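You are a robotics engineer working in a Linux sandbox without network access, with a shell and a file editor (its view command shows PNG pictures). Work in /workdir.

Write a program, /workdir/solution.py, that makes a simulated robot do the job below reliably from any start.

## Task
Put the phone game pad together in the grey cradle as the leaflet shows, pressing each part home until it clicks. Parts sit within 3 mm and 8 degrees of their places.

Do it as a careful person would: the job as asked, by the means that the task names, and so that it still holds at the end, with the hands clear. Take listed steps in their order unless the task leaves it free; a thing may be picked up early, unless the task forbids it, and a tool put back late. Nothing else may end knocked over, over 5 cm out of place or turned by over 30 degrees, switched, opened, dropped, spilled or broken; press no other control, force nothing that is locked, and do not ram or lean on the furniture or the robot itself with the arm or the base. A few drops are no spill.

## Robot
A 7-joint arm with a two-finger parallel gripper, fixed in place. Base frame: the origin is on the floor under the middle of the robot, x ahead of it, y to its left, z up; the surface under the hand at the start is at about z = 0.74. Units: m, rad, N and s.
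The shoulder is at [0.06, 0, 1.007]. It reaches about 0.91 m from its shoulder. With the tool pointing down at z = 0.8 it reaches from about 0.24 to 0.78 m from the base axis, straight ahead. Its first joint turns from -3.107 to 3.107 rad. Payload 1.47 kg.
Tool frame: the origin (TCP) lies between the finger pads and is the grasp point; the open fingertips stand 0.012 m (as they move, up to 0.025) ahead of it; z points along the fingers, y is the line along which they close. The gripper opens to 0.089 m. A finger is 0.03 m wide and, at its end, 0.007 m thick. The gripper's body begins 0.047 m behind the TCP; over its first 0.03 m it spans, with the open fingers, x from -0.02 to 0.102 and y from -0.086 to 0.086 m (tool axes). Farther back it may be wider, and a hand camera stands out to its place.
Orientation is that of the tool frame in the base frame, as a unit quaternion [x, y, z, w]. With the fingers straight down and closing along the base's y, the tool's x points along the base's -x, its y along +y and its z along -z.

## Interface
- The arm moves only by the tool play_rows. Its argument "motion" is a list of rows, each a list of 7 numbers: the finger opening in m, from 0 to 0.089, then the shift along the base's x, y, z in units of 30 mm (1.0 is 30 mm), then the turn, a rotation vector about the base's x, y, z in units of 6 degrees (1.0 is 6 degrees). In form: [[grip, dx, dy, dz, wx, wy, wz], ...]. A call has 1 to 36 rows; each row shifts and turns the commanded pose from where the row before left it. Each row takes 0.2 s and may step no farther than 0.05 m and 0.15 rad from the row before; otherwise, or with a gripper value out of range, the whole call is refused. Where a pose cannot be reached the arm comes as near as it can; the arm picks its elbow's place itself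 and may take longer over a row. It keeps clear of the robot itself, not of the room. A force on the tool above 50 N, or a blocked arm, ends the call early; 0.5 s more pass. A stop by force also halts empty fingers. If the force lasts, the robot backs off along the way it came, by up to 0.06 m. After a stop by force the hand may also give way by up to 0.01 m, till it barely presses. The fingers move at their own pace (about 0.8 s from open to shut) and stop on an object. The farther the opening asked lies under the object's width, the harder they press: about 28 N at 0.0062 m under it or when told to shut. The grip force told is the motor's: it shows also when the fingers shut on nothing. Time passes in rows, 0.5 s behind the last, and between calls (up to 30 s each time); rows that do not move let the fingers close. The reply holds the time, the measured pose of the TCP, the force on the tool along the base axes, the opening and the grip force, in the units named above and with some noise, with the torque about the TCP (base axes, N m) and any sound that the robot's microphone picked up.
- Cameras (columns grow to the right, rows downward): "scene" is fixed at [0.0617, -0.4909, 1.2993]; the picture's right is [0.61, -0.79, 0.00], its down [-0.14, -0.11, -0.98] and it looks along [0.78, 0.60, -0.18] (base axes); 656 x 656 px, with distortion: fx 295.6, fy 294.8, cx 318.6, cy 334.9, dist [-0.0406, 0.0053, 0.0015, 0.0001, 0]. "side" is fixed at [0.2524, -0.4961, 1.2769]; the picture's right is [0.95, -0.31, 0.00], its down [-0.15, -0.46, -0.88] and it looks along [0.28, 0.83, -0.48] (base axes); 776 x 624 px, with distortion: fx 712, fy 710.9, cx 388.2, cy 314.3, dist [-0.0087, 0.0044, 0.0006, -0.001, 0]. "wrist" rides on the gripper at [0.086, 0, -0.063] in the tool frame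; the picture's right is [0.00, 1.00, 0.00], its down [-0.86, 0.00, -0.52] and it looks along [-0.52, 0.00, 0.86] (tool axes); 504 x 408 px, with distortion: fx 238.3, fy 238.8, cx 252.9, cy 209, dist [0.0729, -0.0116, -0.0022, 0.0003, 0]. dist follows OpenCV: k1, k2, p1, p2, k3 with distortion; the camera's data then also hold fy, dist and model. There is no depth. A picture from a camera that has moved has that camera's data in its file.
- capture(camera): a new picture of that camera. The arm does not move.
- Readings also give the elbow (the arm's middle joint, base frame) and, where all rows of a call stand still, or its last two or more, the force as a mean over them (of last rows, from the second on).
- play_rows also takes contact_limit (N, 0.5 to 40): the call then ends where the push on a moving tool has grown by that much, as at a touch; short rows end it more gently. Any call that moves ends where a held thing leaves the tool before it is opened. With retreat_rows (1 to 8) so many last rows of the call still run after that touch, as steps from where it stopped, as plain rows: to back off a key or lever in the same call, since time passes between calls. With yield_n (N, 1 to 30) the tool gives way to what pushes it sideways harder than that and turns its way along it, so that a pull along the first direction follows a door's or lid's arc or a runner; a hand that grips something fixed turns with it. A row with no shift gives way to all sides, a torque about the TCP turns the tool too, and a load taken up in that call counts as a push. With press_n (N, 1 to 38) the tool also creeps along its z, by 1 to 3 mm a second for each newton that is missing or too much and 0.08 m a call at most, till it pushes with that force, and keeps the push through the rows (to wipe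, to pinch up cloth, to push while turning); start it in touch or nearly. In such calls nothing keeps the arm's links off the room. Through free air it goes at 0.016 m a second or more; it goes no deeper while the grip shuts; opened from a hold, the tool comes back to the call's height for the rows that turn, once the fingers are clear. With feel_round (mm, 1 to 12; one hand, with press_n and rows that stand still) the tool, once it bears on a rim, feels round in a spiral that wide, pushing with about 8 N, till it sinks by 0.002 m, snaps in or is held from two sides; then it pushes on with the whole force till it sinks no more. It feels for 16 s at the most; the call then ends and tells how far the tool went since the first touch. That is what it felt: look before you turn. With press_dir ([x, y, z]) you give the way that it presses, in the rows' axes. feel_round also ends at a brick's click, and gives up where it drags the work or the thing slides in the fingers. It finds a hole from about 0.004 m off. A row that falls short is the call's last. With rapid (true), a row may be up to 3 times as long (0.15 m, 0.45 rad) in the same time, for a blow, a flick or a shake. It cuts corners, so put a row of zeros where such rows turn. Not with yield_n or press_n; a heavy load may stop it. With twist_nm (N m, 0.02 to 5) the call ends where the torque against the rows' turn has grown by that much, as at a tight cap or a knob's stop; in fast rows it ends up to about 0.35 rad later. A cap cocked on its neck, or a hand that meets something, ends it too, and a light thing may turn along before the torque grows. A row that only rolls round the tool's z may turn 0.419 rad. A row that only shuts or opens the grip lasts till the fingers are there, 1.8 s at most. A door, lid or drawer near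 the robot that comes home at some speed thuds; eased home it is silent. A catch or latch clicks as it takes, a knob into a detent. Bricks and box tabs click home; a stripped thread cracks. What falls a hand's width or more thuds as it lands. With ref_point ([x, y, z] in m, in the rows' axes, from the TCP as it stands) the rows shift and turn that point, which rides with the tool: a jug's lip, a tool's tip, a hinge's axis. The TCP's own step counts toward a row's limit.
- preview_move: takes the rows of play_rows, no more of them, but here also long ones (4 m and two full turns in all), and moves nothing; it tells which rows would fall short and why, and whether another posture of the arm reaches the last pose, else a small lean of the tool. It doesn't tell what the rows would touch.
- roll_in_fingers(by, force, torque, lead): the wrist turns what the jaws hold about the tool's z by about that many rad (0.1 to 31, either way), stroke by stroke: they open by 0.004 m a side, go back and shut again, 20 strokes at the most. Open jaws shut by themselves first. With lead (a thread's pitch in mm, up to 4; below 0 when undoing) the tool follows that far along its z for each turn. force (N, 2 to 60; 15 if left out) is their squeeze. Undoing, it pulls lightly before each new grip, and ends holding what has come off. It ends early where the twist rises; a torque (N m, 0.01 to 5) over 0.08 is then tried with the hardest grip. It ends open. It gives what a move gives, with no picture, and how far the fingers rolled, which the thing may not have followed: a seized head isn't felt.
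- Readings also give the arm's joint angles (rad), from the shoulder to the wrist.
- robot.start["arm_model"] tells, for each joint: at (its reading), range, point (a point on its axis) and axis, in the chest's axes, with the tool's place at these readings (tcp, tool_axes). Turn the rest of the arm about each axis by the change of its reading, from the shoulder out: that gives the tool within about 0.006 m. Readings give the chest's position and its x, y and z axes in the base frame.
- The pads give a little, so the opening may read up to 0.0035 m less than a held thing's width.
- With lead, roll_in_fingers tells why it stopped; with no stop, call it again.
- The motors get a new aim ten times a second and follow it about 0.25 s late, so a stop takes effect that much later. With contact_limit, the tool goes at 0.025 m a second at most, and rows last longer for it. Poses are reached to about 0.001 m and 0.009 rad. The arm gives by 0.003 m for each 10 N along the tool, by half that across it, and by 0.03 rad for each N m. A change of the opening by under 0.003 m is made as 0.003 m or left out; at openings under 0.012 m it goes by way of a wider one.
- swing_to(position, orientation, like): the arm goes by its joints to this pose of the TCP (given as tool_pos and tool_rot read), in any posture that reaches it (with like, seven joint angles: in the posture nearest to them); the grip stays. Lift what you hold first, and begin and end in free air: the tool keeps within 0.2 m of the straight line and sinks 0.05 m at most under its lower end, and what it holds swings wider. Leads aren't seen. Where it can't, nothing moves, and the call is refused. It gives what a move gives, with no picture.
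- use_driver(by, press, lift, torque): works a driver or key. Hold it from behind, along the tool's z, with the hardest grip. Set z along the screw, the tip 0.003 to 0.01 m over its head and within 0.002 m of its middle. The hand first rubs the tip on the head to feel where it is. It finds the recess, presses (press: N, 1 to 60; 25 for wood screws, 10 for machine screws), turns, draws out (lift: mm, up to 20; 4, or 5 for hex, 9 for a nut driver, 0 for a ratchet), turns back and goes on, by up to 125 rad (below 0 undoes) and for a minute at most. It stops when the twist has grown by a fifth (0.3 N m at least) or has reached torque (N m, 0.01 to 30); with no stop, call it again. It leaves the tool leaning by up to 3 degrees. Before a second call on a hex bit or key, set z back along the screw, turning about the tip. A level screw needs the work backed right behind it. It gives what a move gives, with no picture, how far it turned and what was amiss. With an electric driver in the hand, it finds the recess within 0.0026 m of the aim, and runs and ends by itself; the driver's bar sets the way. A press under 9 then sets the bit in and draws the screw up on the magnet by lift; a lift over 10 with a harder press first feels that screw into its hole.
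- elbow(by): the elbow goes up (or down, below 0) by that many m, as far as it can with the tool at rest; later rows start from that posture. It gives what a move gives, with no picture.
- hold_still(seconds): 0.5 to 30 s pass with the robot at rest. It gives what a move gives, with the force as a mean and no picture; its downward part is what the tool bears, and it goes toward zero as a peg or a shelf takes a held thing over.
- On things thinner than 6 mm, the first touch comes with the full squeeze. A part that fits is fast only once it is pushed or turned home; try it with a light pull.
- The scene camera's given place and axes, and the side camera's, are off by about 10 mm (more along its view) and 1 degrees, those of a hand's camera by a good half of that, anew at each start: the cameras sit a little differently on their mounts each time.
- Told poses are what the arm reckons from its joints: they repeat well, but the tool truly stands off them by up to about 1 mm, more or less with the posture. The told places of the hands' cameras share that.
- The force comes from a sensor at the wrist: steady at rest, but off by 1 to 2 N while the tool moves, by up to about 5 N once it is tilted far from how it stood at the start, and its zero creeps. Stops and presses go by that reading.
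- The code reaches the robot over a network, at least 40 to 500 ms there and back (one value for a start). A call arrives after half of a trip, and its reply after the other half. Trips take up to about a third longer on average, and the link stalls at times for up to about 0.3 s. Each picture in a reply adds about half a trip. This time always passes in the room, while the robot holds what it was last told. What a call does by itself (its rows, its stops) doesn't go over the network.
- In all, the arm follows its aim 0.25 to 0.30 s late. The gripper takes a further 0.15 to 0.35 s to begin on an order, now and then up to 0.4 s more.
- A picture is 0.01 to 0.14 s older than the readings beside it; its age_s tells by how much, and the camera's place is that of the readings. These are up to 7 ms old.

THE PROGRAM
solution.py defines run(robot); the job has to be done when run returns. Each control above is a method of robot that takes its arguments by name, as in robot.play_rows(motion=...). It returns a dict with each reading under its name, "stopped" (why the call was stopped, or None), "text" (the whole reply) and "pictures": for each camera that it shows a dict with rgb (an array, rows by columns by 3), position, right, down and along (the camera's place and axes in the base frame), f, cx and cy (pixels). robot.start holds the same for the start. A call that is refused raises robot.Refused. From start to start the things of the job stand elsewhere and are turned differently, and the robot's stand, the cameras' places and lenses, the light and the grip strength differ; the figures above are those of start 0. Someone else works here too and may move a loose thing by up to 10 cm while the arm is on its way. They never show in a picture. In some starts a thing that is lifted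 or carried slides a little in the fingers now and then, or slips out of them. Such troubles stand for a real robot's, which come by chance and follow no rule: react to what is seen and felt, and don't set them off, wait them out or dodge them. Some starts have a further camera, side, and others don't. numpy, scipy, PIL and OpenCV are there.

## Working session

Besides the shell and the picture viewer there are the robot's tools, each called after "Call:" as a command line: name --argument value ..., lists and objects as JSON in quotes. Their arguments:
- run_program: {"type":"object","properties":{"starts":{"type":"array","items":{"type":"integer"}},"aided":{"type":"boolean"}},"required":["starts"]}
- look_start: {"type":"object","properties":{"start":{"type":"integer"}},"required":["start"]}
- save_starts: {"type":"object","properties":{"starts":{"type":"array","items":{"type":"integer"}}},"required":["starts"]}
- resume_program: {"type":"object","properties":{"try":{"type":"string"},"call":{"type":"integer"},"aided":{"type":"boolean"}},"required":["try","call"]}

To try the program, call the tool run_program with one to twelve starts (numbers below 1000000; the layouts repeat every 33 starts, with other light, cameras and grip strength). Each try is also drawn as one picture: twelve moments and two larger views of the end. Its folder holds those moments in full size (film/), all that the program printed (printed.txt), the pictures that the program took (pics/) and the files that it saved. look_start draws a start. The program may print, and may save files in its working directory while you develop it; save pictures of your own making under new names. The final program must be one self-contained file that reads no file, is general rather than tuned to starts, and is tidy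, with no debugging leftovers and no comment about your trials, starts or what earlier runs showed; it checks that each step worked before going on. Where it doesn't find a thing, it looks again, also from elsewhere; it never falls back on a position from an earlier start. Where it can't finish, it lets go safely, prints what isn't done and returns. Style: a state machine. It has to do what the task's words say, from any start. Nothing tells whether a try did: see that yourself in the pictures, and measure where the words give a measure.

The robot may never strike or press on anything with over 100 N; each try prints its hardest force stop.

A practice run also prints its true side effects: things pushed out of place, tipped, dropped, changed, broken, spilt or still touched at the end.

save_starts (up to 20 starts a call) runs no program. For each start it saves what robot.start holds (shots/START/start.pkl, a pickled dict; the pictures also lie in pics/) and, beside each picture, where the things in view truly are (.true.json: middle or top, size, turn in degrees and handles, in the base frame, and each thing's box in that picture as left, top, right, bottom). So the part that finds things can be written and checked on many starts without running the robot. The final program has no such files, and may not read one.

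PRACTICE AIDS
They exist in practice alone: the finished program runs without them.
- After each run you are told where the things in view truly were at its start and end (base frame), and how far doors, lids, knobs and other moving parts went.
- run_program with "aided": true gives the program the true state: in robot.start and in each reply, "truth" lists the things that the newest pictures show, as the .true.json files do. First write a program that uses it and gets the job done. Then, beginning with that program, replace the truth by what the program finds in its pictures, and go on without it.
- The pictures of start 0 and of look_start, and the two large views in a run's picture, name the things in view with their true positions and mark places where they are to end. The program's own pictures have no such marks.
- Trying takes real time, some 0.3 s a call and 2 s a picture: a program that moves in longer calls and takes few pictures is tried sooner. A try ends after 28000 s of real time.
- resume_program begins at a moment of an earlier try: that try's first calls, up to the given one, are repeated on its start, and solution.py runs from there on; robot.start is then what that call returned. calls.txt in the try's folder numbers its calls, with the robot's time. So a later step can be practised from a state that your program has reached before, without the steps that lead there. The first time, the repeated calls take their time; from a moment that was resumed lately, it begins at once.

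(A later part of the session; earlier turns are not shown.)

```bash
cd /workdir && ls && wc -l src/*.py && cat src/a_geometry.py src/b_parts.py
```

```text
ba.py
calib.pkl
cam.py
data.py
dev.py
ds.py
exp
explore_head.py
g1.py
g2.py
g3.py
g4.py
geo.py
he19.npy
kin.py
load.py
mk.py
paints.pkl
par.sh
pics
runs
shots
solution.py
src
start0
t1.py
t10.py
t11.py
t2.py
t3.py
t4.py
t5.py
t6.py
t7.py
t8.py
t9.py
v
  211 src/a_geometry.py
  176 src/b_parts.py
  184 src/c_vision.py
  230 src/d_search.py
  155 src/e_arm.py
  153 src/f_bench.py
  160 src/g_plan.py
 1269 total
"""Assembles the phone game pad in its cradle, in the order of the leaflet.

Every part has a small solid model. The hand camera is calibrated on the cradle, parts are
found by colour and placed by fitting their model's edges to the pictures, grasps are chosen
against a model of the bench, and a state machine picks, seats and checks one part at a time.
Models and seats are given in mm; everything else is in m, rad and N.
"""
import itertools
from collections import namedtuple
from enum import Enum, auto

import cv2
import numpy as np
from scipy.spatial.transform import Rotation

MM = 1e-3
DEG = np.pi / 180
UP = np.array([0.0, 0.0, 1.0])


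# ---------------------------------------------------------------- poses (4 x 4 matrices)

def pose(position=(0, 0, 0), rotation=None):
    T = np.eye(4)
    T[:3, 3] = position
    if rotation is not None:
        T[:3, :3] = rotation
    return T


def shift(x=0.0, y=0.0, z=0.0):
    return pose((x, y, z))


def turn(x=0.0, y=0.0, z=0.0):
    return pose(rotation=cv2.Rodrigues(np.array([x, y, z], float))[0])


def nudge(step):
    """The pose of a shift and a rotation vector."""
    return shift(*step[:3]) @ turn(*step[3:6])


def inverse(T):
    return pose(-T[:3, 3] @ T[:3, :3], T[:3, :3].T)


def apply(T, points):
    return np.asarray(points) @ T[:3, :3].T + T[:3, 3]


def rotation_between(A, B):
    """The rotation vector, in base axes, that turns pose A into pose B."""
    return Rotation.from_matrix(B[:3, :3] @ A[:3, :3].T).as_rotvec()


def distance(A, B):
    return float(np.linalg.norm(A[:3, 3] - B[:3, 3]))


def yaw_of(T):
    return float(np.arctan2(T[1, 0], T[0, 0]))


def tilt_of(T):
    return float(np.arccos(np.clip(T[2, 2], -1, 1)))


def wrap(angle, period=2 * np.pi):
    return (angle + period / 2) % period - period / 2


def unit(v):
    return v / np.maximum(np.linalg.norm(v, axis=-1, keepdims=True), 1e-12)


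def solve(residuals, x, sigma, scale=0.5, rounds=4):
    """Robust least squares from x on, for parameters with the given prior spread round zero."""
    sigma = np.asarray(sigma, float)
    for _ in range(rounds):
        r, weight = residuals(x)
        J = np.stack([(residuals(x + 1e-5 * e)[0] - r) / 1e-5 for e in np.eye(len(x))], 1)
        weight = weight / (1 + (r / scale) ** 2) / scale ** 2
        H = J.T @ (J * weight[:, None]) + np.diag(sigma ** -2.0)
        x = x - np.linalg.solve(H, J.T @ (r * weight) + x / sigma ** 2)
    return x


# ---------------------------------------------------------------- solid models

class Block:
    """An upright convex piece, in mm: a disc (size is one number) or a rounded box.

    It may taper to the size `top`, which `skew` sets off. A `cut` block is taken out of the
    blocks listed before it.
    """

    def __init__(self, size, z, paint, at=(0, 0), corner=0, top=None, skew=(0, 0), cut=False):
        self.paint, self.cut = paint, cut
        rims = self.outline(size, corner), self.outline(size if top is None else top, corner) + skew
        rims = [np.c_[rim + at, np.full(len(rim), height)] * MM for rim, height in zip(rims, z)]
        self.vertices = np.vstack(rims)
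        sides = unit(np.cross(np.roll(rims[0], -1, 0) - rims[0], rims[1] - rims[0]))
        self.normals = np.vstack([sides, UP, -UP])
        self.offsets = np.r_[np.sum(sides * rims[0], 1), z[1] * MM, -z[0] * MM]

    @staticmethod
    def outline(size, corner):
        if np.isscalar(size):
            a = np.arange(16) * np.pi / 8
            return np.c_[np.cos(a), np.sin(a)] * size * 0.506
        points = []
        for k, signs in enumerate([(1, 1), (-1, 1), (-1, -1), (1, -1)]):
            for a in (k + np.linspace(0, 1, 4 if corner else 1)) * np.pi / 2:
                points.append((np.array(size) / 2 - corner) * signs
                              + corner * np.array([np.cos(a), np.sin(a)]))
        return np.array(points)


class Solid:
    """A body made of blocks, with ray casting and the edges that a camera can see."""

    def __init__(self, *blocks, spacing=2.0):
        self.blocks = blocks
        self.vertices = np.vstack([b.vertices for b in blocks])
        self.normals = np.vstack([b.normals for b in blocks])
        self.offsets = np.concatenate([b.offsets for b in blocks])
        self.first = np.cumsum([0] + [len(b.offsets) for b in blocks])[:-1]
        self.filled = np.array([not b.cut for b in blocks])
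        self.paints = np.array([b.paint for b in blocks] + [""])
        self.hull = np.vstack([b.vertices for b in blocks if not b.cut])
        self.low, self.high = self.hull.min(0), self.hull.max(0)
        self.centre = (self.low + self.high) / 2
        self.radius = float(np.linalg.norm(self.hull - self.centre, axis=1).max())
        self.marks = self._mark_edges(spacing * MM)

    def _mark_edges(self, spacing):
        """Rows of (vertex, vertex, fraction, face, face); the faces flank an upright edge."""
        marks, base = [], 0
        for block, face in zip(self.blocks, self.first):
            n = len(block.vertices) // 2
            for rim in (0, n):
                ring = block.vertices[rim:rim + n]
                run = np.r_[0, np.cumsum(np.linalg.norm(np.roll(ring, -1, 0) - ring, axis=1))]
                count = max(8, round(run[-1] / spacing))
                for u in np.interp((np.arange(count) + 0.4) / count * run[-1], run, range(n + 1)):
                    marks.append((base + rim + int(u), base + rim + (int(u) + 1) % n, u % 1, 0, 0))
            count = round((block.vertices[n, 2] - block.vertices[0, 2]) / spacing)
            for k, step in itertools.product(range(n), range(count)):
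                marks.append((base + k, base + n + k, (step + 0.5) / count,
                              face + k, face + (k - 1) % n))
            base += 2 * n
        marks = np.array(marks)
        points = self.mark_points(marks)[0]
        around = np.array(list(itertools.product((-1, 1), repeat=3))) * 0.04 * MM
        return marks[np.any([self.contains(points + d) for d in around], 0)]

    def mark_points(self, marks):
        a, b = self.vertices[marks[:, 0].astype(int)], self.vertices[marks[:, 1].astype(int)]
        return a + (b - a) * marks[:, 2:3], unit(b - a)

    def _last_block(self, within):
        return within.shape[-1] - 1 - np.argmax(within[..., ::-1], -1)

    def contains(self, points):
        within = np.maximum.reduceat(points @ self.normals.T - self.offsets, self.first, 1) < 0
        return within.any(1) & self.filled[self._last_block(within)]

    def cast(self, eye, rays):
        """For each ray from the eye: the distance to the body (inf for a miss) and the block."""
        slope = (rays @ self.normals.T).astype(np.float32)
        slope[np.abs(slope) < 1e-9] = 1e-9
        t = (self.offsets - self.normals @ eye).astype(np.float32) / slope
        enter = np.maximum.reduceat(np.where(slope < 0, t, -np.inf), self.first, 1)
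        leave = np.minimum.reduceat(np.where(slope > 0, t, np.inf), self.first, 1)
        hits = np.where(self.filled, enter, leave) + 5e-6
        within = (hits[:, :, None] > enter[:, None]) & (hits[:, :, None] < leave[:, None])
        block = self._last_block(within)
        hits[~(within.any(2) & self.filled[block] & (enter < leave) & (hits > 0))] = np.inf
        rows, nearest = np.arange(len(rays)), hits.argmin(1)
        depth = hits[rows, nearest]
        return depth, np.where(np.isfinite(depth), block[rows, nearest], -1)

    def edges(self, eye, pixel):
        """The edge marks seen from the eye, with the paints either side and if that is a top."""
        facing = self.normals @ eye > self.offsets
        a, b = self.marks[:, 3].astype(int), self.marks[:, 4].astype(int)
        marks = self.marks[(a == b) | (facing[a] != facing[b])]
        points, tangents = self.mark_points(marks)
        ranges = np.linalg.norm(points - eye, axis=1)
        rays = unit(points - eye)
        seen = (self.cast(eye, rays)[0] > ranges - 0.4 * MM) \
            & (np.abs(np.sum(rays * tangents, 1)) < 0.95)
        marks, points, tangents, ranges, rays = (v[seen] for v in (marks, points, tangents, ranges, rays))
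        across = unit(np.cross(rays, tangents))
        sides = []
        for sign in (-1, 1):
            beside = unit(rays + sign * pixel * across)
            depth, block = self.cast(eye, beside)
            reach = np.minimum(depth, 10.0)
            level = np.abs(eye[2] + beside[:, 2] * reach - points[:, 2]) < 0.12 * MM
            sides.append((self.paints[block], level, reach - ranges))
        (paint_a, level_a, gap_a), (paint_b, level_b, gap_b) = sides
        differ = (paint_a != paint_b) | (level_a != level_b) | (np.abs(gap_a - gap_b) > 3 * MM)
        allowed = np.where(marks[:, 3] == marks[:, 4], 2.5, 7) * MM
        keep = differ & (np.minimum(np.abs(gap_a), np.abs(gap_b)) < allowed)
        return Edges(marks[keep], points[keep], tangents[keep], across[keep],
                     np.stack([paint_a, paint_b], 1)[keep], np.stack([level_a, level_b], 1)[keep])


Edges = namedtuple("Edges", "marks points tangents across paints level")


# ---------------------------------------------------------------- the parts and their seats
# The pad frame lies on the bench under the middle of the cradle: x runs along the cradle
# and y toward its CLIP SIDE. Each model stands on z = 0 the way it sits in the pad.

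def mirrored(x, y):
    return [(x, y), (-x, y)]


def corners(x, y):
    return mirrored(x, y) + mirrored(x, -y)


BUTTON_PLACES = {"orange": (46, 14), "teal": (66, 14), "white": (42, -8), "purple": (62, -8)}

UPRIGHT, UPSIDE_DOWN = np.eye(4), turn(x=np.pi)
ON_FRONT, ON_BACK, ON_END = turn(x=np.pi / 2), turn(x=-np.pi / 2), turn(y=np.pi / 2)


class Kind:
    """A kind of part. The fingers take it by its first block.

    turns: how many ways round it fits (0: any way); rests: how it can lie on the bench;
    floors: the heights in mm of what it may lie on (bench, card, riser); drop: how many mm above
    its seat it may be let go.
    """

    def __init__(self, name, turns, *blocks, spacing=1.2, rests=(UPRIGHT,), floors=(0, 4), drop=0):
        self.name, self.turns, self.rests, self.drop = name, turns, rests, drop * MM
        self.solid = Solid(*blocks, spacing=spacing)
        self.floors = np.array(floors) * MM

    def resting(self, rest, place, yaw):
        """Its pose when it lies on a point with its middle above it."""
        centre = apply(rest, self.solid.centre)
        return shift(*place) @ turn(z=yaw) @ shift(*-centre[:2], -apply(rest, self.solid.hull)[:, 2].min()) @ rest

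    def yaws(self, rest, step):
        """The yaws at which a resting pose looks different."""
        period = 2 * np.pi if abs(rest[2, 2]) < 0.99 else 2 * np.pi / self.turns if self.turns else step
        return np.arange(0, period - 1e-6, step)


def button(colour, width, height):
    paint = "pale" if colour == "white" else colour
    return Kind(colour + " button", 0, Block(width, (0, height), paint), spacing=1.0, rests=(UPRIGHT, ON_FRONT))


CRADLE = Kind(
    "cradle", 1,
    Block((196, 96), (0, 11.8), "grey", corner=6),
    Block((56.2, 11.4), (11.8, 11.95), "white", at=(0, 41.05)),
    *[Block(6.4, (11.8, 12.6), "white", at=at) for at in corners(89.5, 39)],
    *[Block((20, 8), (11.8, 18.2), "grey", at=at) for at in corners(44, 33.5)],
    *[Block((20, 8), (18.2, 20), "grey", at=at, top=(20, 6.2), skew=(0, np.copysign(0.9, at[1])))
      for at in corners(44, 33.5)],
    *[Block((8, 16), (11.8, 18.2), "grey", at=at) for at in mirrored(81.5, 0)],
    *[Block((8, 16), (18.2, 20), "grey", at=at, top=(6.2, 16), skew=(np.copysign(0.9, at[0]), 0))
      for at in mirrored(81.5, 0)],
    spacing=3)
HOLDER = Kind(
    "clip holder", 2,
    Block((42, 19.2), (0, 13), "any", corner=2),
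    Block((30.4, 7.4), (13, 13.05), "black"),
    floors=(4,))
LEAFLET = Kind(
    "leaflet", 1,
    *[Block((108, 102), (-2, 0), "any", at=(x, y)) for x in (-162, -54, 54, 162) for y in (51, 153, 255)],
    spacing=20)
SHELL = Kind(
    "shell", 1,
    Block((154, 58), (0, 11.5), "black", corner=12.5),
    Block((150, 53.5), (11.5, 13), "black", corner=10.5),
    Block((147, 50), (4.5, 13), "black", corner=8.5, cut=True),
    Block((50.8, 32.6), (2, 4.5), "black", cut=True),
    *[Block((14.8, 24.6), (2, 4.5), "black", at=at, cut=True) for at in mirrored(53, 0)],
    *[Block(7, (4.5, 14.3), "black", at=at) for at in mirrored(38, 11) + mirrored(38, -13)],
    *[Block(4, (14.3, 17.5), "white", at=at) for at in mirrored(38, 11)],
    *[Block(4, (17.5, 20), "white", at=at, top=1.5) for at in mirrored(38, 11)],
    spacing=2)
MOTOR = Kind(
    "motor", 2,
    Block((13.8, 23.8), (0, 10.6), "black", corner=1.5),
    Block((9, 12), (10.6, 10.7), "white"),
    *[Block((9, 3.3), (10.6, 10.7), "yellow", at=(0, y)) for y in (-9, 9)],
    rests=(UPRIGHT, ON_END, ON_FRONT, UPSIDE_DOWN))
CELL = Kind(
    "cell", 2,
    Block((50, 32), (0, 6.8), "pale"),
    *[Block((6.4, 32), (6.8, 6.9), "yellow", at=at) for at in mirrored(21.8, 0)],
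    spacing=2, floors=(0, 4, 12))
BOARD = Kind(
    "board", 1,
    Block((128, 42), (0, 1.5), "blue", corner=8),
    Block((10, 10), (1.5, 1.8), "black", at=(0, 12)),
    *[Block((20.7, 20.7), (1.5, 4.5), "white", at=at) for at in mirrored(21, -9)],
    *[Block((15.7, 15.7), (1.5, 4.5), "white", at=at, cut=True) for at in mirrored(21, -9)],
    *[Block(6.2, (1.5, 1.6), "yellow", at=at)
      for at in ((-54, 4), (46, 13), (56, 11), (42, -8), (58, -8), (0, 2))],
    spacing=2, floors=(0, 4, 12), drop=4)
STICK = Kind(
    "stick module", 4,
    Block((14.8, 14.8), (0, 10), "pale"),
    Block((11, 11), (10, 10.1), "green"),
    Block(4, (10, 16), "pale"),
    rests=(UPRIGHT, ON_FRONT))
COVER = Kind(
    "cover", 1,
    Block((154, 58), (0, 17.5), "yellow", corner=12.4),
    *[Block(22.6, (0, 17.5), "yellow", at=at, cut=True) for at in mirrored(21, -9)],
    *[Block(10.4, (13, 17.5), "yellow", at=at, cut=True) for at in BUTTON_PLACES.values()],
    Block(9.4, (13, 17.5), "yellow", at=(0, 7), cut=True),
    Block((12.4, 12.4), (13, 17.5), "yellow", at=(-53.3, 1.8), cut=True),
    Block((22.6, 7), (13, 17.5), "yellow", at=(0, 21), cut=True),
    spacing=2)
KEY = Kind(
    "steering key", 4,
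    Block((23.8, 23.8), (5.6, 12.7), "black", corner=5),
    Block((11, 11), (0, 5.6), "black"),
    *[Block(4.5, (12.7, 12.8), "grey", at=at) for at in ((8, 0), (-8, 0), (0, 8), (0, -8))],
    rests=(UPRIGHT, turn(x=40 * DEG), UPSIDE_DOWN))
CAP = Kind(
    "thumb cap", 0,
    Block(18.8, (14, 18), "black"),
    Block(10, (11.5, 14), "black", top=18.8),
    Block(10, (9, 11.5), "black"),
    Block(19.9, (2, 9), "black", top=10),
    Block(19.9, (0, 2), "black"),
    rests=(UPRIGHT, ON_FRONT, UPSIDE_DOWN))
CLIP = Kind(
    "phone clip", 1,
    Block((29.8, 5.8), (5.2, 88), "black"),
    Block((22, 5.4), (0, 5.2), "black"),
    *[Block((28.6, 11.5), z, "orange", at=(0, -8.65)) for z in ((13.9, 18.3), (83.6, 88))],
    spacing=2, rests=(ON_FRONT, ON_BACK, ON_END, inverse(ON_END)))
RED_BUTTON = button("red", 8.8, 11)
BUTTONS = {paint: button(paint, 10, 11.6) for paint in BUTTON_PLACES}

Step = namedtuple("Step", "kind seat")


def step(part, x, y, z):
    return Step(part, shift(x * MM, y * MM, z * MM))


STEPS = [
    step(SHELL, 0, 0, 12),
    step(MOTOR, -53, 0, 14), step(MOTOR, 53, 0, 14), step(CELL, 0, 0, 14),
    step(BOARD, 0, 0, 26.3),
    step(STICK, -21, -9, 27.8), step(STICK, 21, -9, 27.8),
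    step(COVER, 0, 0, 24),
    step(RED_BUTTON, 0, 7, 37), step(KEY, -53.6, 2, 37),
    *[step(BUTTONS[paint], *at, 37) for paint, at in BUTTON_PLACES.items()],
    step(CAP, -21, -9, 39), step(CAP, 21, -9, 39),
    step(CLIP, 0, 21, 36),
]

WIDEST = 0.089


def fingertip(opening):
    """How far the fingertips stand ahead of the TCP; the linkage advances them as they close."""
    return np.sqrt(0.055 ** 2 - (opening / 2 - 0.009) ** 2) - 0.03004


def fingers(opening):
    """The two fingers in the tool frame."""
    tip, half = fingertip(opening) / MM, opening / 2 / MM
    return Solid(*[Block((width, outer - inner), (tip - back, tip - front), "any",
                         at=(0, side * (half + (inner + outer) / 2)))
                   for side in (-1, 1)
                   for width, inner, outer, front, back in ((31, -0.3, 7.5, -0.4, 39),
                                                            (26, 7, 15, 8, 39),
                                                            (38, 2, 50, 38, 75))],
                 spacing=50)
```

```bash
cd /workdir && cat src/c_vision.py src/d_search.py
```

```text
# ---------------------------------------------------------------- pictures and model fitting

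Matches = namedtuple("Matches", "points pixels normals weights expected")
Fit = namedtuple("Fit", "pose support")


def sample(image, pixels, outside=0):
    return cv2.remap(image, pixels.astype(np.float32), None, cv2.INTER_LINEAR,
                     borderMode=cv2.BORDER_CONSTANT, borderValue=outside)


class View:
    """A picture with its camera. `covers` are the (solid, pose) pairs that ride in front of it."""

    def __init__(self, picture, covers=()):
        self.rgb = np.asarray(picture["rgb"], np.float32)
        self.focus = np.array([picture["f"], picture.get("fy", picture["f"])])
        self.middle = np.array([picture["cx"], picture["cy"]])
        self.dist = np.array(picture.get("dist", np.zeros(5)), float)
        axes = np.array([picture[name] for name in ("right", "down", "along")], float).T
        self.pose = pose(picture["position"], Rotation.from_matrix(axes).as_matrix())
        self.covers = list(covers)

    @property
    def eye(self):
        return self.pose[:3, 3]

    def project(self, points, camera=None):
        local = apply(inverse(self.pose if camera is None else camera), points)
        depth = np.maximum(local[..., 2], np.hypot(local[..., 0], local[..., 1]) / 1.8 + 1e-6)
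        x, y = local[..., 0] / depth, local[..., 1] / depth
        k1, k2, p1, p2, k3 = self.dist
        r2 = x * x + y * y
        gain = 1 + r2 * (k1 + r2 * (k2 + r2 * k3)) + 2 * (p1 * y + p2 * x)
        return np.stack([x * gain + p2 * r2, y * gain + p1 * r2], -1) * self.focus + self.middle

    def shows(self, pixels, border=3):
        size = np.array(self.rgb.shape[1::-1])
        return np.all((pixels > border) & (pixels < size - 1 - border), -1)

    def hides(self, points, covers=()):
        hidden = np.zeros(len(points), bool)
        for solid, T in self.covers + list(covers):
            eye = apply(inverse(T), self.eye)
            offsets = apply(inverse(T), points) - eye
            hidden |= solid.cast(eye, unit(offsets))[0] < np.linalg.norm(offsets, axis=1) - 0.5 * MM
        return hidden

    def match(self, solid, T, reach, covers=()):
        """Looks for the solid's edges up to `reach` pixels from where pose T puts them."""
        edges = solid.edges(apply(inverse(T), self.eye), 0.8 / self.focus[0])
        points = apply(T, edges.points)
        pixels = self.project(points)
        across = edges.across @ T[:3, :3].T * 0.4 * MM
        seen = self.shows(pixels, reach + 3) \
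            & ~self.hides(points + across, covers) & ~self.hides(points - across, covers)
        if not seen.any():
            return Matches(np.zeros((0, 3)), np.zeros((0, 2)), np.zeros((0, 2)), np.zeros(0), 0)
        local, pixels = edges.points[seen], pixels[seen]
        along = unit(self.project(apply(T, local + 0.1 * MM * edges.tangents[seen])) - pixels)
        normals = along[:, ::-1] * (-1, 1)
        offsets = np.arange(-reach - 1, reach + 1.1, 0.25)
        line = pixels[:, None] + offsets[:, None] * normals[:, None]
        profile = sum(cv2.remap(self.rgb, (line + k * along[:, None]).astype(np.float32), None,
                                cv2.INTER_CUBIC) for k in (-1, 0, 1)) / 3
        step = np.linalg.norm(profile[:, 6:] - profile[:, :-6], axis=2)
        offsets = offsets[4:-4]
        peaks = (step[:, 1:-1] > step[:, :-2]) & (step[:, 1:-1] >= step[:, 2:])
        merit = peaks * step[:, 1:-1] * np.exp(-0.85 * (offsets / reach) ** 2)
        best = merit.argmax(1)
        before, top, after = (step[np.arange(len(best)), best + k] for k in range(3))
        offset = offsets[best] + 0.125 * (before - after) / np.minimum(before - 2 * top + after, -1e-6)
        found = merit.max(1) > 5
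        return Matches(local[found], (pixels + offset[:, None] * normals)[found], normals[found],
                       np.minimum(1, top[found] / 30), len(local))

    def misfit(self, matches, T, camera=None):
        pixels = self.project(apply(T, matches.points), camera)
        return np.sum((pixels - matches.pixels) * matches.normals, 1)


def fit(solid, guess, views, sigma, frame=None, reaches=(3, 2, 1.5), covers=()):
    """Moves a solid onto its edges in the views; sigma is the freedom along and about `frame`."""
    frame = shift(*apply(guess, solid.centre)) if frame is None else frame
    local = inverse(frame) @ guess

    def residuals(x):
        T = frame @ nudge(x) @ local
        return (np.concatenate([view.misfit(m, T) for view, m in zip(views, matches)]),
                np.concatenate([m.weights for m in matches]))

    x = np.zeros(6)
    for reach in reaches:
        matches = [view.match(solid, frame @ nudge(x) @ local, reach, covers) for view in views]
        x = solve(residuals, x, sigma)
    misfits, weights = residuals(x)
    support = np.sum(weights * (np.abs(misfits) < 0.8)) / max(1, sum(m.expected for m in matches))
    return Fit(frame @ nudge(x) @ local, float(support))


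# ---------------------------------------------------------------- the cradle

BENCH_HEIGHT = 0.74

# How the cradle and what lies round it look: x range, y range, blueness, log brightness
CRADLE_SCENE = [
    ((-0.40, 0.37), (-0.16, 0.22), -0.6, 0.15),
    ((-0.32, 0.345), (-0.07, 0.21), 0.5, -0.6),
    ((-0.29, 0.315), (0.10, 0.195), -0.4, -0.2),
    ((-0.29, -0.12), (-0.058, 0.065), -0.4, 0.2),
    ((0.135, 0.31), (-0.058, 0.065), -0.4, 0.2),
    ((-0.098, 0.098), (-0.048, 0.048), 0.0, 0.0),
    ((-0.028, 0.028), (0.0355, 0.0465), -0.1, 0.7),
]


def grid(xs, ys, z=0.0):
    x, y = np.meshgrid(xs, ys)
    return np.stack([x, y, np.full_like(x, z)], -1)


def correlate_cradle(view, frames, span, window, cell):
    """The best match, within `span` of any of the frames, of a window of the cradle's scene."""
    xs, ys = (np.arange(low, high, cell) for low, high in window)
    template = np.zeros((len(ys), len(xs), 2), np.float32)
    for (x0, x1), (y0, y1), *tones in CRADLE_SCENE:
        template[np.ix_((ys >= y0) & (ys < y1), (xs >= x0) & (xs < x1))] = tones
    logs = np.log(cv2.GaussianBlur(view.rgb, None, 0.8) + 8)
    tones = np.dstack([logs[..., 2] - logs[..., 0], logs.mean(2)])
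    steps = round(span / cell)
    ground = grid(*[axis[0] + cell * np.arange(-steps, len(axis) + steps) for axis in (xs, ys)], 0.011)
    best = Fit(None, -1.0)
    for frame in frames:
        flat = sample(tones, view.project(apply(frame, ground)), np.median(tones, (0, 1)).tolist())
        flat += (np.indices(flat.shape).sum(0) % 2).astype(np.float32) * 0.02
        _, score, _, place = cv2.minMaxLoc(cv2.matchTemplate(flat, template, cv2.TM_CCOEFF_NORMED))
        if score > best.support:
            best = Fit(frame @ shift(*(np.array(place) - steps) * cell), score)
    return best


def spot_cradle(view):
    """A rough pose of the cradle from a distant view."""
    frames = [shift(0.2, 0, BENCH_HEIGHT) @ turn(z=yaw * DEG) for yaw in range(0, 360, 5)]
    return correlate_cradle(view, frames, 0.8, CRADLE_SCENE[0][:2], 6 * MM)


def fit_cradle(view, guess, span, spread):
    """The pose of the cradle as one close view has it, within a span and a spread of yaw."""
    frames = [guess @ turn(z=yaw) for yaw in np.arange(-spread, spread + 0.01, 1.5 * DEG)]
    near = correlate_cradle(view, frames, span, ((-0.115, 0.115), (-0.062, 0.07)), 1 * MM).pose
    sigma = [4 * MM] * 3 + [0.01, 0.01, 0.02]
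    near = fit(CRADLE.solid, near, [view], sigma, reaches=(5, 4, 3)).pose
    tries = [fit(CRADLE.solid, near @ shift(x * MM), [view], sigma, reaches=(4, 2))
             for x in range(-36, 37, 4)]
    return fit(CRADLE.solid, max(tries, key=lambda f: f.support).pose, [view], sigma)


def calibrate(views, seen):
    """The correction of the hand camera's mount and the pad frame that explain all views.

    `seen` holds the pose of the cradle that each view gives by itself.
    """
    start = shift(*np.median([T[:2, 3] for T in seen], 0), BENCH_HEIGHT) @ turn(z=yaw_of(seen[0]))

    def cameras(x):
        return [shift(*slip) @ view.pose @ nudge(x[6:12]) for view, slip in zip(views, x[12:].reshape(-1, 3))]

    def residuals(x):
        pad = start @ nudge(x[:6])
        return (np.concatenate([view.misfit(m, pad, camera)
                                for view, m, camera in zip(views, matches, cameras(x))]),
                np.concatenate([m.weights for m in matches]))

    sigma = [0.01, 0.01, 0.3 * MM, 2e-4, 2e-4, 0.05] + [0.01] * 3 + [0.02] * 3 + [0.03 * MM] * 3 * len(views)
    x = np.zeros(len(sigma))
    for scale in (10, 2, 0.5, 0.5):
        matches = [view.match(CRADLE.solid, T, 2) for view, T in zip(views, seen)]
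        x = solve(residuals, x, sigma, scale)
        if scale < 10:
            seen = [view.pose @ inverse(camera) @ start @ nudge(x[:6]) for view, camera in zip(views, cameras(x))]
    return nudge(x[6:12]), start @ nudge(x[:6]), float(np.median(np.abs(residuals(x)[0])))


# ---------------------------------------------------------------- finding parts by their paints

# The looks of each paint relative to the cradle's grey: warmth, greenness and log brightness,
# and their spreads along the hue, across the hue and in brightness
PAINTS = {
    "mat": [(-0.42, 0.0, -0.4, 0.1, 0.03, 0.3)],
    "wood": [(0.48, 0.08, 0.35, 0.085, 0.03, 0.33), (0.72, 0.12, -0.2, 0.14, 0.035, 0.35)],
    "black": [(0.02, 0.0, -0.9, 0.11, 0.04, 0.45), (0.25, 0.04, -1.3, 0.15, 0.05, 0.45),
              (0.0, 0.0, -0.15, 0.08, 0.03, 0.25)],
    "white": [(0.09, 0.01, 0.6, 0.09, 0.025, 0.3)],
    "blue": [(-1.1, -0.06, -0.3, 0.22, 0.05, 0.35)],
    "green": [(-0.23, 0.48, -0.2, 0.18, 0.1, 0.4)],
    "teal": [(-0.8, 0.5, -0.5, 0.3, 0.13, 0.6)],
    "purple": [(-0.2, -0.55, -0.4, 0.2, 0.12, 0.7)],
    "red": [(1.35, -0.5, -0.5, 0.38, 0.12, 0.6), (0.65, -0.2, 0.3, 0.2, 0.07, 0.3)],
    "orange": [(1.55, 0.08, -0.3, 0.35, 0.09, 0.6), (0.85, 0.0, 0.5, 0.2, 0.05, 0.25)],
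    "yellow": [(1.3, 0.42, 0.2, 0.3, 0.07, 0.4), (0.6, 0.18, 0.75, 0.15, 0.04, 0.3)],
}
# Surfaces that look like any of several paints; pale ones may also take on the tint of the bench
BLENDS = {"pale": ("white",), "grey": ("black", "white"), "any": tuple(PAINTS)}

Thing = namedtuple("Thing", "kind pose")
Match = namedtuple("Match", "pose amount share")


def middle(thing):
    return apply(thing.pose, thing.kind.solid.centre)


def solids(things):
    return [(thing.kind.solid, thing.pose) for thing in things]


def cradle_grey(views, pad):
    plate = apply(pad, grid(np.linspace(-0.07, 0.07, 15), np.linspace(-0.025, 0.025, 6), 0.012))
    return np.nanmedian([sample(view.rgb, view.project(plate), (np.nan,) * 3) for view in views], (0, 1, 2))


def tones_of(rgb, grey):
    red, green, blue = np.log(rgb / grey + 0.12).astype(np.float32).transpose(2, 0, 1)
    return np.array([red - blue, green - (red + blue) / 2, (red + green + blue) / 3])


def log_likelihood(offsets, spreads):
    squares = sum((offset / spread) ** 2 for offset, spread in zip(offsets, spreads))
    return -4.5 * np.log1p(squares / 6) - float(np.log(np.prod(spreads)))


def paint_likelihood(tones, look):
    cos, sin = unit(np.array(look[:2] if np.hypot(*look[:2]) > 0.2 else [1, 0.17])).tolist()
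    warmth, greenness, light = (tone - value for tone, value in zip(tones, look))
    return log_likelihood((cos * warmth + sin * greenness, cos * greenness - sin * warmth, light), look[3:])


class Evidence:
    """Where a view speaks for (1) or against (-1) each paint, beyond what known things explain."""

    def __init__(self, view, grey, known=()):
        self.view = view
        tones = tones_of(cv2.GaussianBlur(view.rgb, None, 0.6), grey)
        odds = {paint: np.max([paint_likelihood(tones, look) for look in looks], 0)
                for paint, looks in PAINTS.items()}
        around = tones_of(cv2.medianBlur(view.rgb.astype(np.uint8), 61), grey)
        gloss = log_likelihood(tones - around, (0.06, 0.025, 0.15)) - 99 * (np.abs(around[0] - 0.33) > 0.15)
        bench = np.max([odds.pop("mat"), odds.pop("wood"), gloss], 0).astype(np.float32)
        likeliest = np.max(list(odds.values()), 0)
        self.bench = np.tanh((bench - likeliest) / 3)
        self.images = {paint: np.tanh(np.minimum(odds[paint] - bench, 1.2 * (odds[paint] - likeliest) + 5) / 3)
                       for paint in odds}
        self.images["pale"] = np.maximum(self.images["white"], -0.5 * (1 - self.bench))
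        self.images["grey"] = np.maximum(self.images["white"], self.images["black"])
        self.images["any"] = np.zeros_like(bench)
        for solid, T in view.covers + solids(known):
            self.explain(solid, T)

    def explain(self, solid, T):
        """Takes the pixels of a known thing out: they count only for paints that it has not."""
        mask = np.zeros(self.bench.shape, np.uint8)
        for block in solid.blocks:
            if not block.cut:
                outline = cv2.convexHull(self.view.project(apply(T, block.vertices)).round().astype(np.int32))
                cv2.fillConvexPoly(mask, outline, 1)
                cv2.polylines(mask, [outline], True, 1, 3)
        mask = mask > 0
        own = {"black"}.union(*[BLENDS.get(block.paint, [block.paint]) for block in solid.blocks])
        for paint, image in self.images.items():
            image[mask] = 0 if own & set(BLENDS.get(paint, [paint])) else np.maximum(image[mask], 0)

    def weigh(self, solid, T, offsets, fineness):
        """The area of a solid's image, and for each offset the evidence in it less that round it."""
        eye = apply(inverse(T), self.view.eye)
        sight = solid.centre - eye
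        spans = solid.hull - solid.centre
        spans -= np.outer(spans @ unit(sight), unit(sight))
        across = np.linalg.svd(spans, full_matrices=False)[2][:2]
        low = (spans @ across.T).min(0) * 1.1 - 3 * MM
        size = (spans @ across.T).max(0) * 1.1 + 3 * MM - low
        cell = np.sqrt(np.prod(size)) / fineness
        fan = grid(*[start + np.arange(cell / 2, length, cell) for start, length in zip(low, size)])
        rays = unit(sight + fan[..., :2].reshape(-1, 2) @ across)
        depth, block = solid.cast(eye, rays)
        inside = block >= 0
        points = apply(T, eye + rays * np.where(inside, depth, np.linalg.norm(sight))[:, None])
        pixels = self.view.project(points)
        flow = (self.view.project(points + MM * np.eye(3)[:, None]) - pixels) / MM
        pixels = pixels + np.tensordot(offsets, flow, 1)
        total = -np.maximum(0, sample(self.images[solid.paints[0]], pixels[:, ~inside])).sum(1)
        for paint in set(solid.paints[block[inside]]):
            total += sample(self.images[paint], pixels[:, solid.paints[block] == paint]).sum(1)
        return inside.sum() * cell ** 2, total * cell ** 2


def best_match(solid, poses, evidences, offsets=np.zeros((1, 3)), fineness=18):
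    """The pose and offset with the most evidence; `share` is its part of what there could be."""
    best = None
    for T in poses:
        areas, amounts = zip(*[evidence.weigh(solid, T, offsets, fineness) for evidence in evidences])
        amount = np.mean(amounts, 0)
        if best is None or amount.max() > best.amount:
            best = Match(shift(*offsets[amount.argmax()]) @ T, amount.max(), amount.max() / np.mean(areas))
    return best


def square(span, count, heights=(0,)):
    steps = np.linspace(-span, span, count)
    return np.vstack([grid(steps, steps, z).reshape(-1, 3) for z in heights])


def about_middle(solid, T, motion):
    centre = apply(T, solid.centre)
    return shift(*centre) @ motion @ shift(*-centre) @ T


def search(kind, rest, place, evidences, span):
    """The best way for a part to lie in one resting pose within a span of a place."""
    solid, floor = kind.solid, kind.floors.mean()
    step = (10 if solid.radius > 0.02 else 20) * DEG
    count = 2 * int(span / max(1.5 * MM, solid.radius / 20)) + 3
    found = best_match(solid, [kind.resting(rest, place + floor * UP, yaw) for yaw in kind.yaws(rest, step)],
                       evidences, square(span, count)).pose
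    return best_match(solid, [about_middle(solid, found, turn(z=k * step / 3)) for k in range(-2, 3)],
                      evidences, square(4 * span / count, 9, kind.floors - floor), fineness=26)


def spots(kind, evidences, pad, area, count):
    """The places on the bench where the kind's paints stand out most, and how exact they are."""
    solid, cell = kind.solid, 2 * MM
    narrow, long = np.sort(np.abs(apply(kind.rests[0], solid.high - solid.low)[:2]))
    ground = apply(pad, grid(*[np.arange(low, high, cell) for low, high in area], kind.floors.mean() + 8 * MM))
    total = seen = 0
    for evidence in evidences:
        pixels = evidence.view.project(ground)
        total += sample(np.max([evidence.images[paint] for paint in set(solid.paints[:-1])], 0), pixels)
        seen += evidence.view.shows(pixels)
    mean = np.maximum(0, total / np.maximum(seen, 2)).astype(np.float32)
    heat = cv2.GaussianBlur(mean, None, (narrow + long) / cell / 7) - cv2.GaussianBlur(mean, None, long / cell / 1.5)
    places = []
    for _ in range(count):
        row, column = np.unravel_index(heat.argmax(), heat.shape)
        places.append(np.r_[ground[row, column, :2], pad[2, 3]])
        cv2.circle(heat, (int(column), int(row)), int(long * 0.7 / cell), -1, -1)
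    return places, 0.3 * long - 0.1 * narrow + 2 * MM


def clearest(evidences, point, count):
    """The views that show a point best."""
    def badness(evidence):
        view = evidence.view
        hidden = not view.shows(view.project(point), 20) or view.hides(point[None])[0]
        return np.linalg.norm(point - view.eye) + hidden
    ranked = sorted(evidences, key=badness)[:count]
    return ranked[:1] + [evidence for evidence in ranked[1:] if badness(evidence) < 1]


def find(kind, evidences, pad, area):
    """The likeliest pose of a part of this kind anywhere in an area of the bench."""
    places, span = spots(kind, evidences, pad, area, 3 if kind.solid.radius > 0.025 else 7)
    rated = []
    for rest, prior in zip(kind.rests, (1, 0.4, 0.3, 0.3)):
        matches = [search(kind, rest, place, clearest(evidences, place, 3), span) for place in places]
        rated += [(prior * match.amount * abs(match.share), match) for match in matches]
        best = max(rated, key=lambda entry: entry[0])[1]
        if best.share > 0.3:
            break
    return best


def find_leaflet(evidences, pad):
    """The leaflet leans behind the mat, where the bench does not show."""
    xs = np.arange(-0.36, 0.36, 2 * MM)
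    stand = pad @ shift(y=0.232) @ turn(x=61 * DEG)
    strip = apply(stand, grid(xs, np.arange(0.01, 0.05, 2 * MM)))
    pixels = [evidence.view.project(strip) for evidence in evidences]
    covered = sum(sample(-evidence.bench, p) for evidence, p in zip(evidences, pixels))
    seen = sum(evidence.view.shows(p) for evidence, p in zip(evidences, pixels))
    x = xs[np.convolve((covered / np.maximum(seen, 1)).mean(0), np.ones(215), "same").argmax()]
    return Thing(LEAFLET, stand @ shift(x))


LOCKED = 1e-6
CARD = 4 * MM  # a part may lie with one edge on a card this thick


def refine(kind, place, evidences, covers):
    """The pose of a part that lies near a place, from close views, and how well it explains them."""
    solid, views = kind.solid, [evidence.view for evidence in evidences]

    def rated(T, tilt, handicap):
        found = fit(solid, T, views, [2 * MM] * 3 + [tilt, tilt, 0.05 if kind.turns or tilt_of(T) > 1 else LOCKED],
                    covers=covers)
        share = best_match(solid, [found.pose], evidences, fineness=60).share
        return Fit(found.pose, found.support + share - handicap)

    flat = []
    for rest, handicap in zip(kind.rests, (0, 0.08, 0.12, 0.12)):
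        found = search(kind, rest, place, evidences, 4 * MM + solid.radius / 10).pose
        ways = (0, np.pi) if len(kind.yaws(rest, np.pi)) > 1 else (0,)
        flat.append(max((rated(about_middle(solid, found, turn(z=yaw)), LOCKED, handicap) for yaw in ways),
                        key=lambda f: f.support))
    best = max(flat, key=lambda f: f.support)
    slope = CARD / np.linalg.norm(solid.hull[:, :2], axis=1).max() / 2
    starts = [(flat[0].pose, 0.1)] + [(best.pose, 0.2)] * (best is not flat[0])
    for (start, handicap), way in itertools.product(starts, np.arange(6) * 60 * DEG):
        found = rated(about_middle(solid, start, turn(*1.3 * slope * np.array([np.cos(way), np.sin(way)]))),
                      slope, handicap)
        if found.support > best.support and np.linalg.norm(rotation_between(start, found.pose)[:2]) > 0.75 * slope:
            best = found
    return best
```

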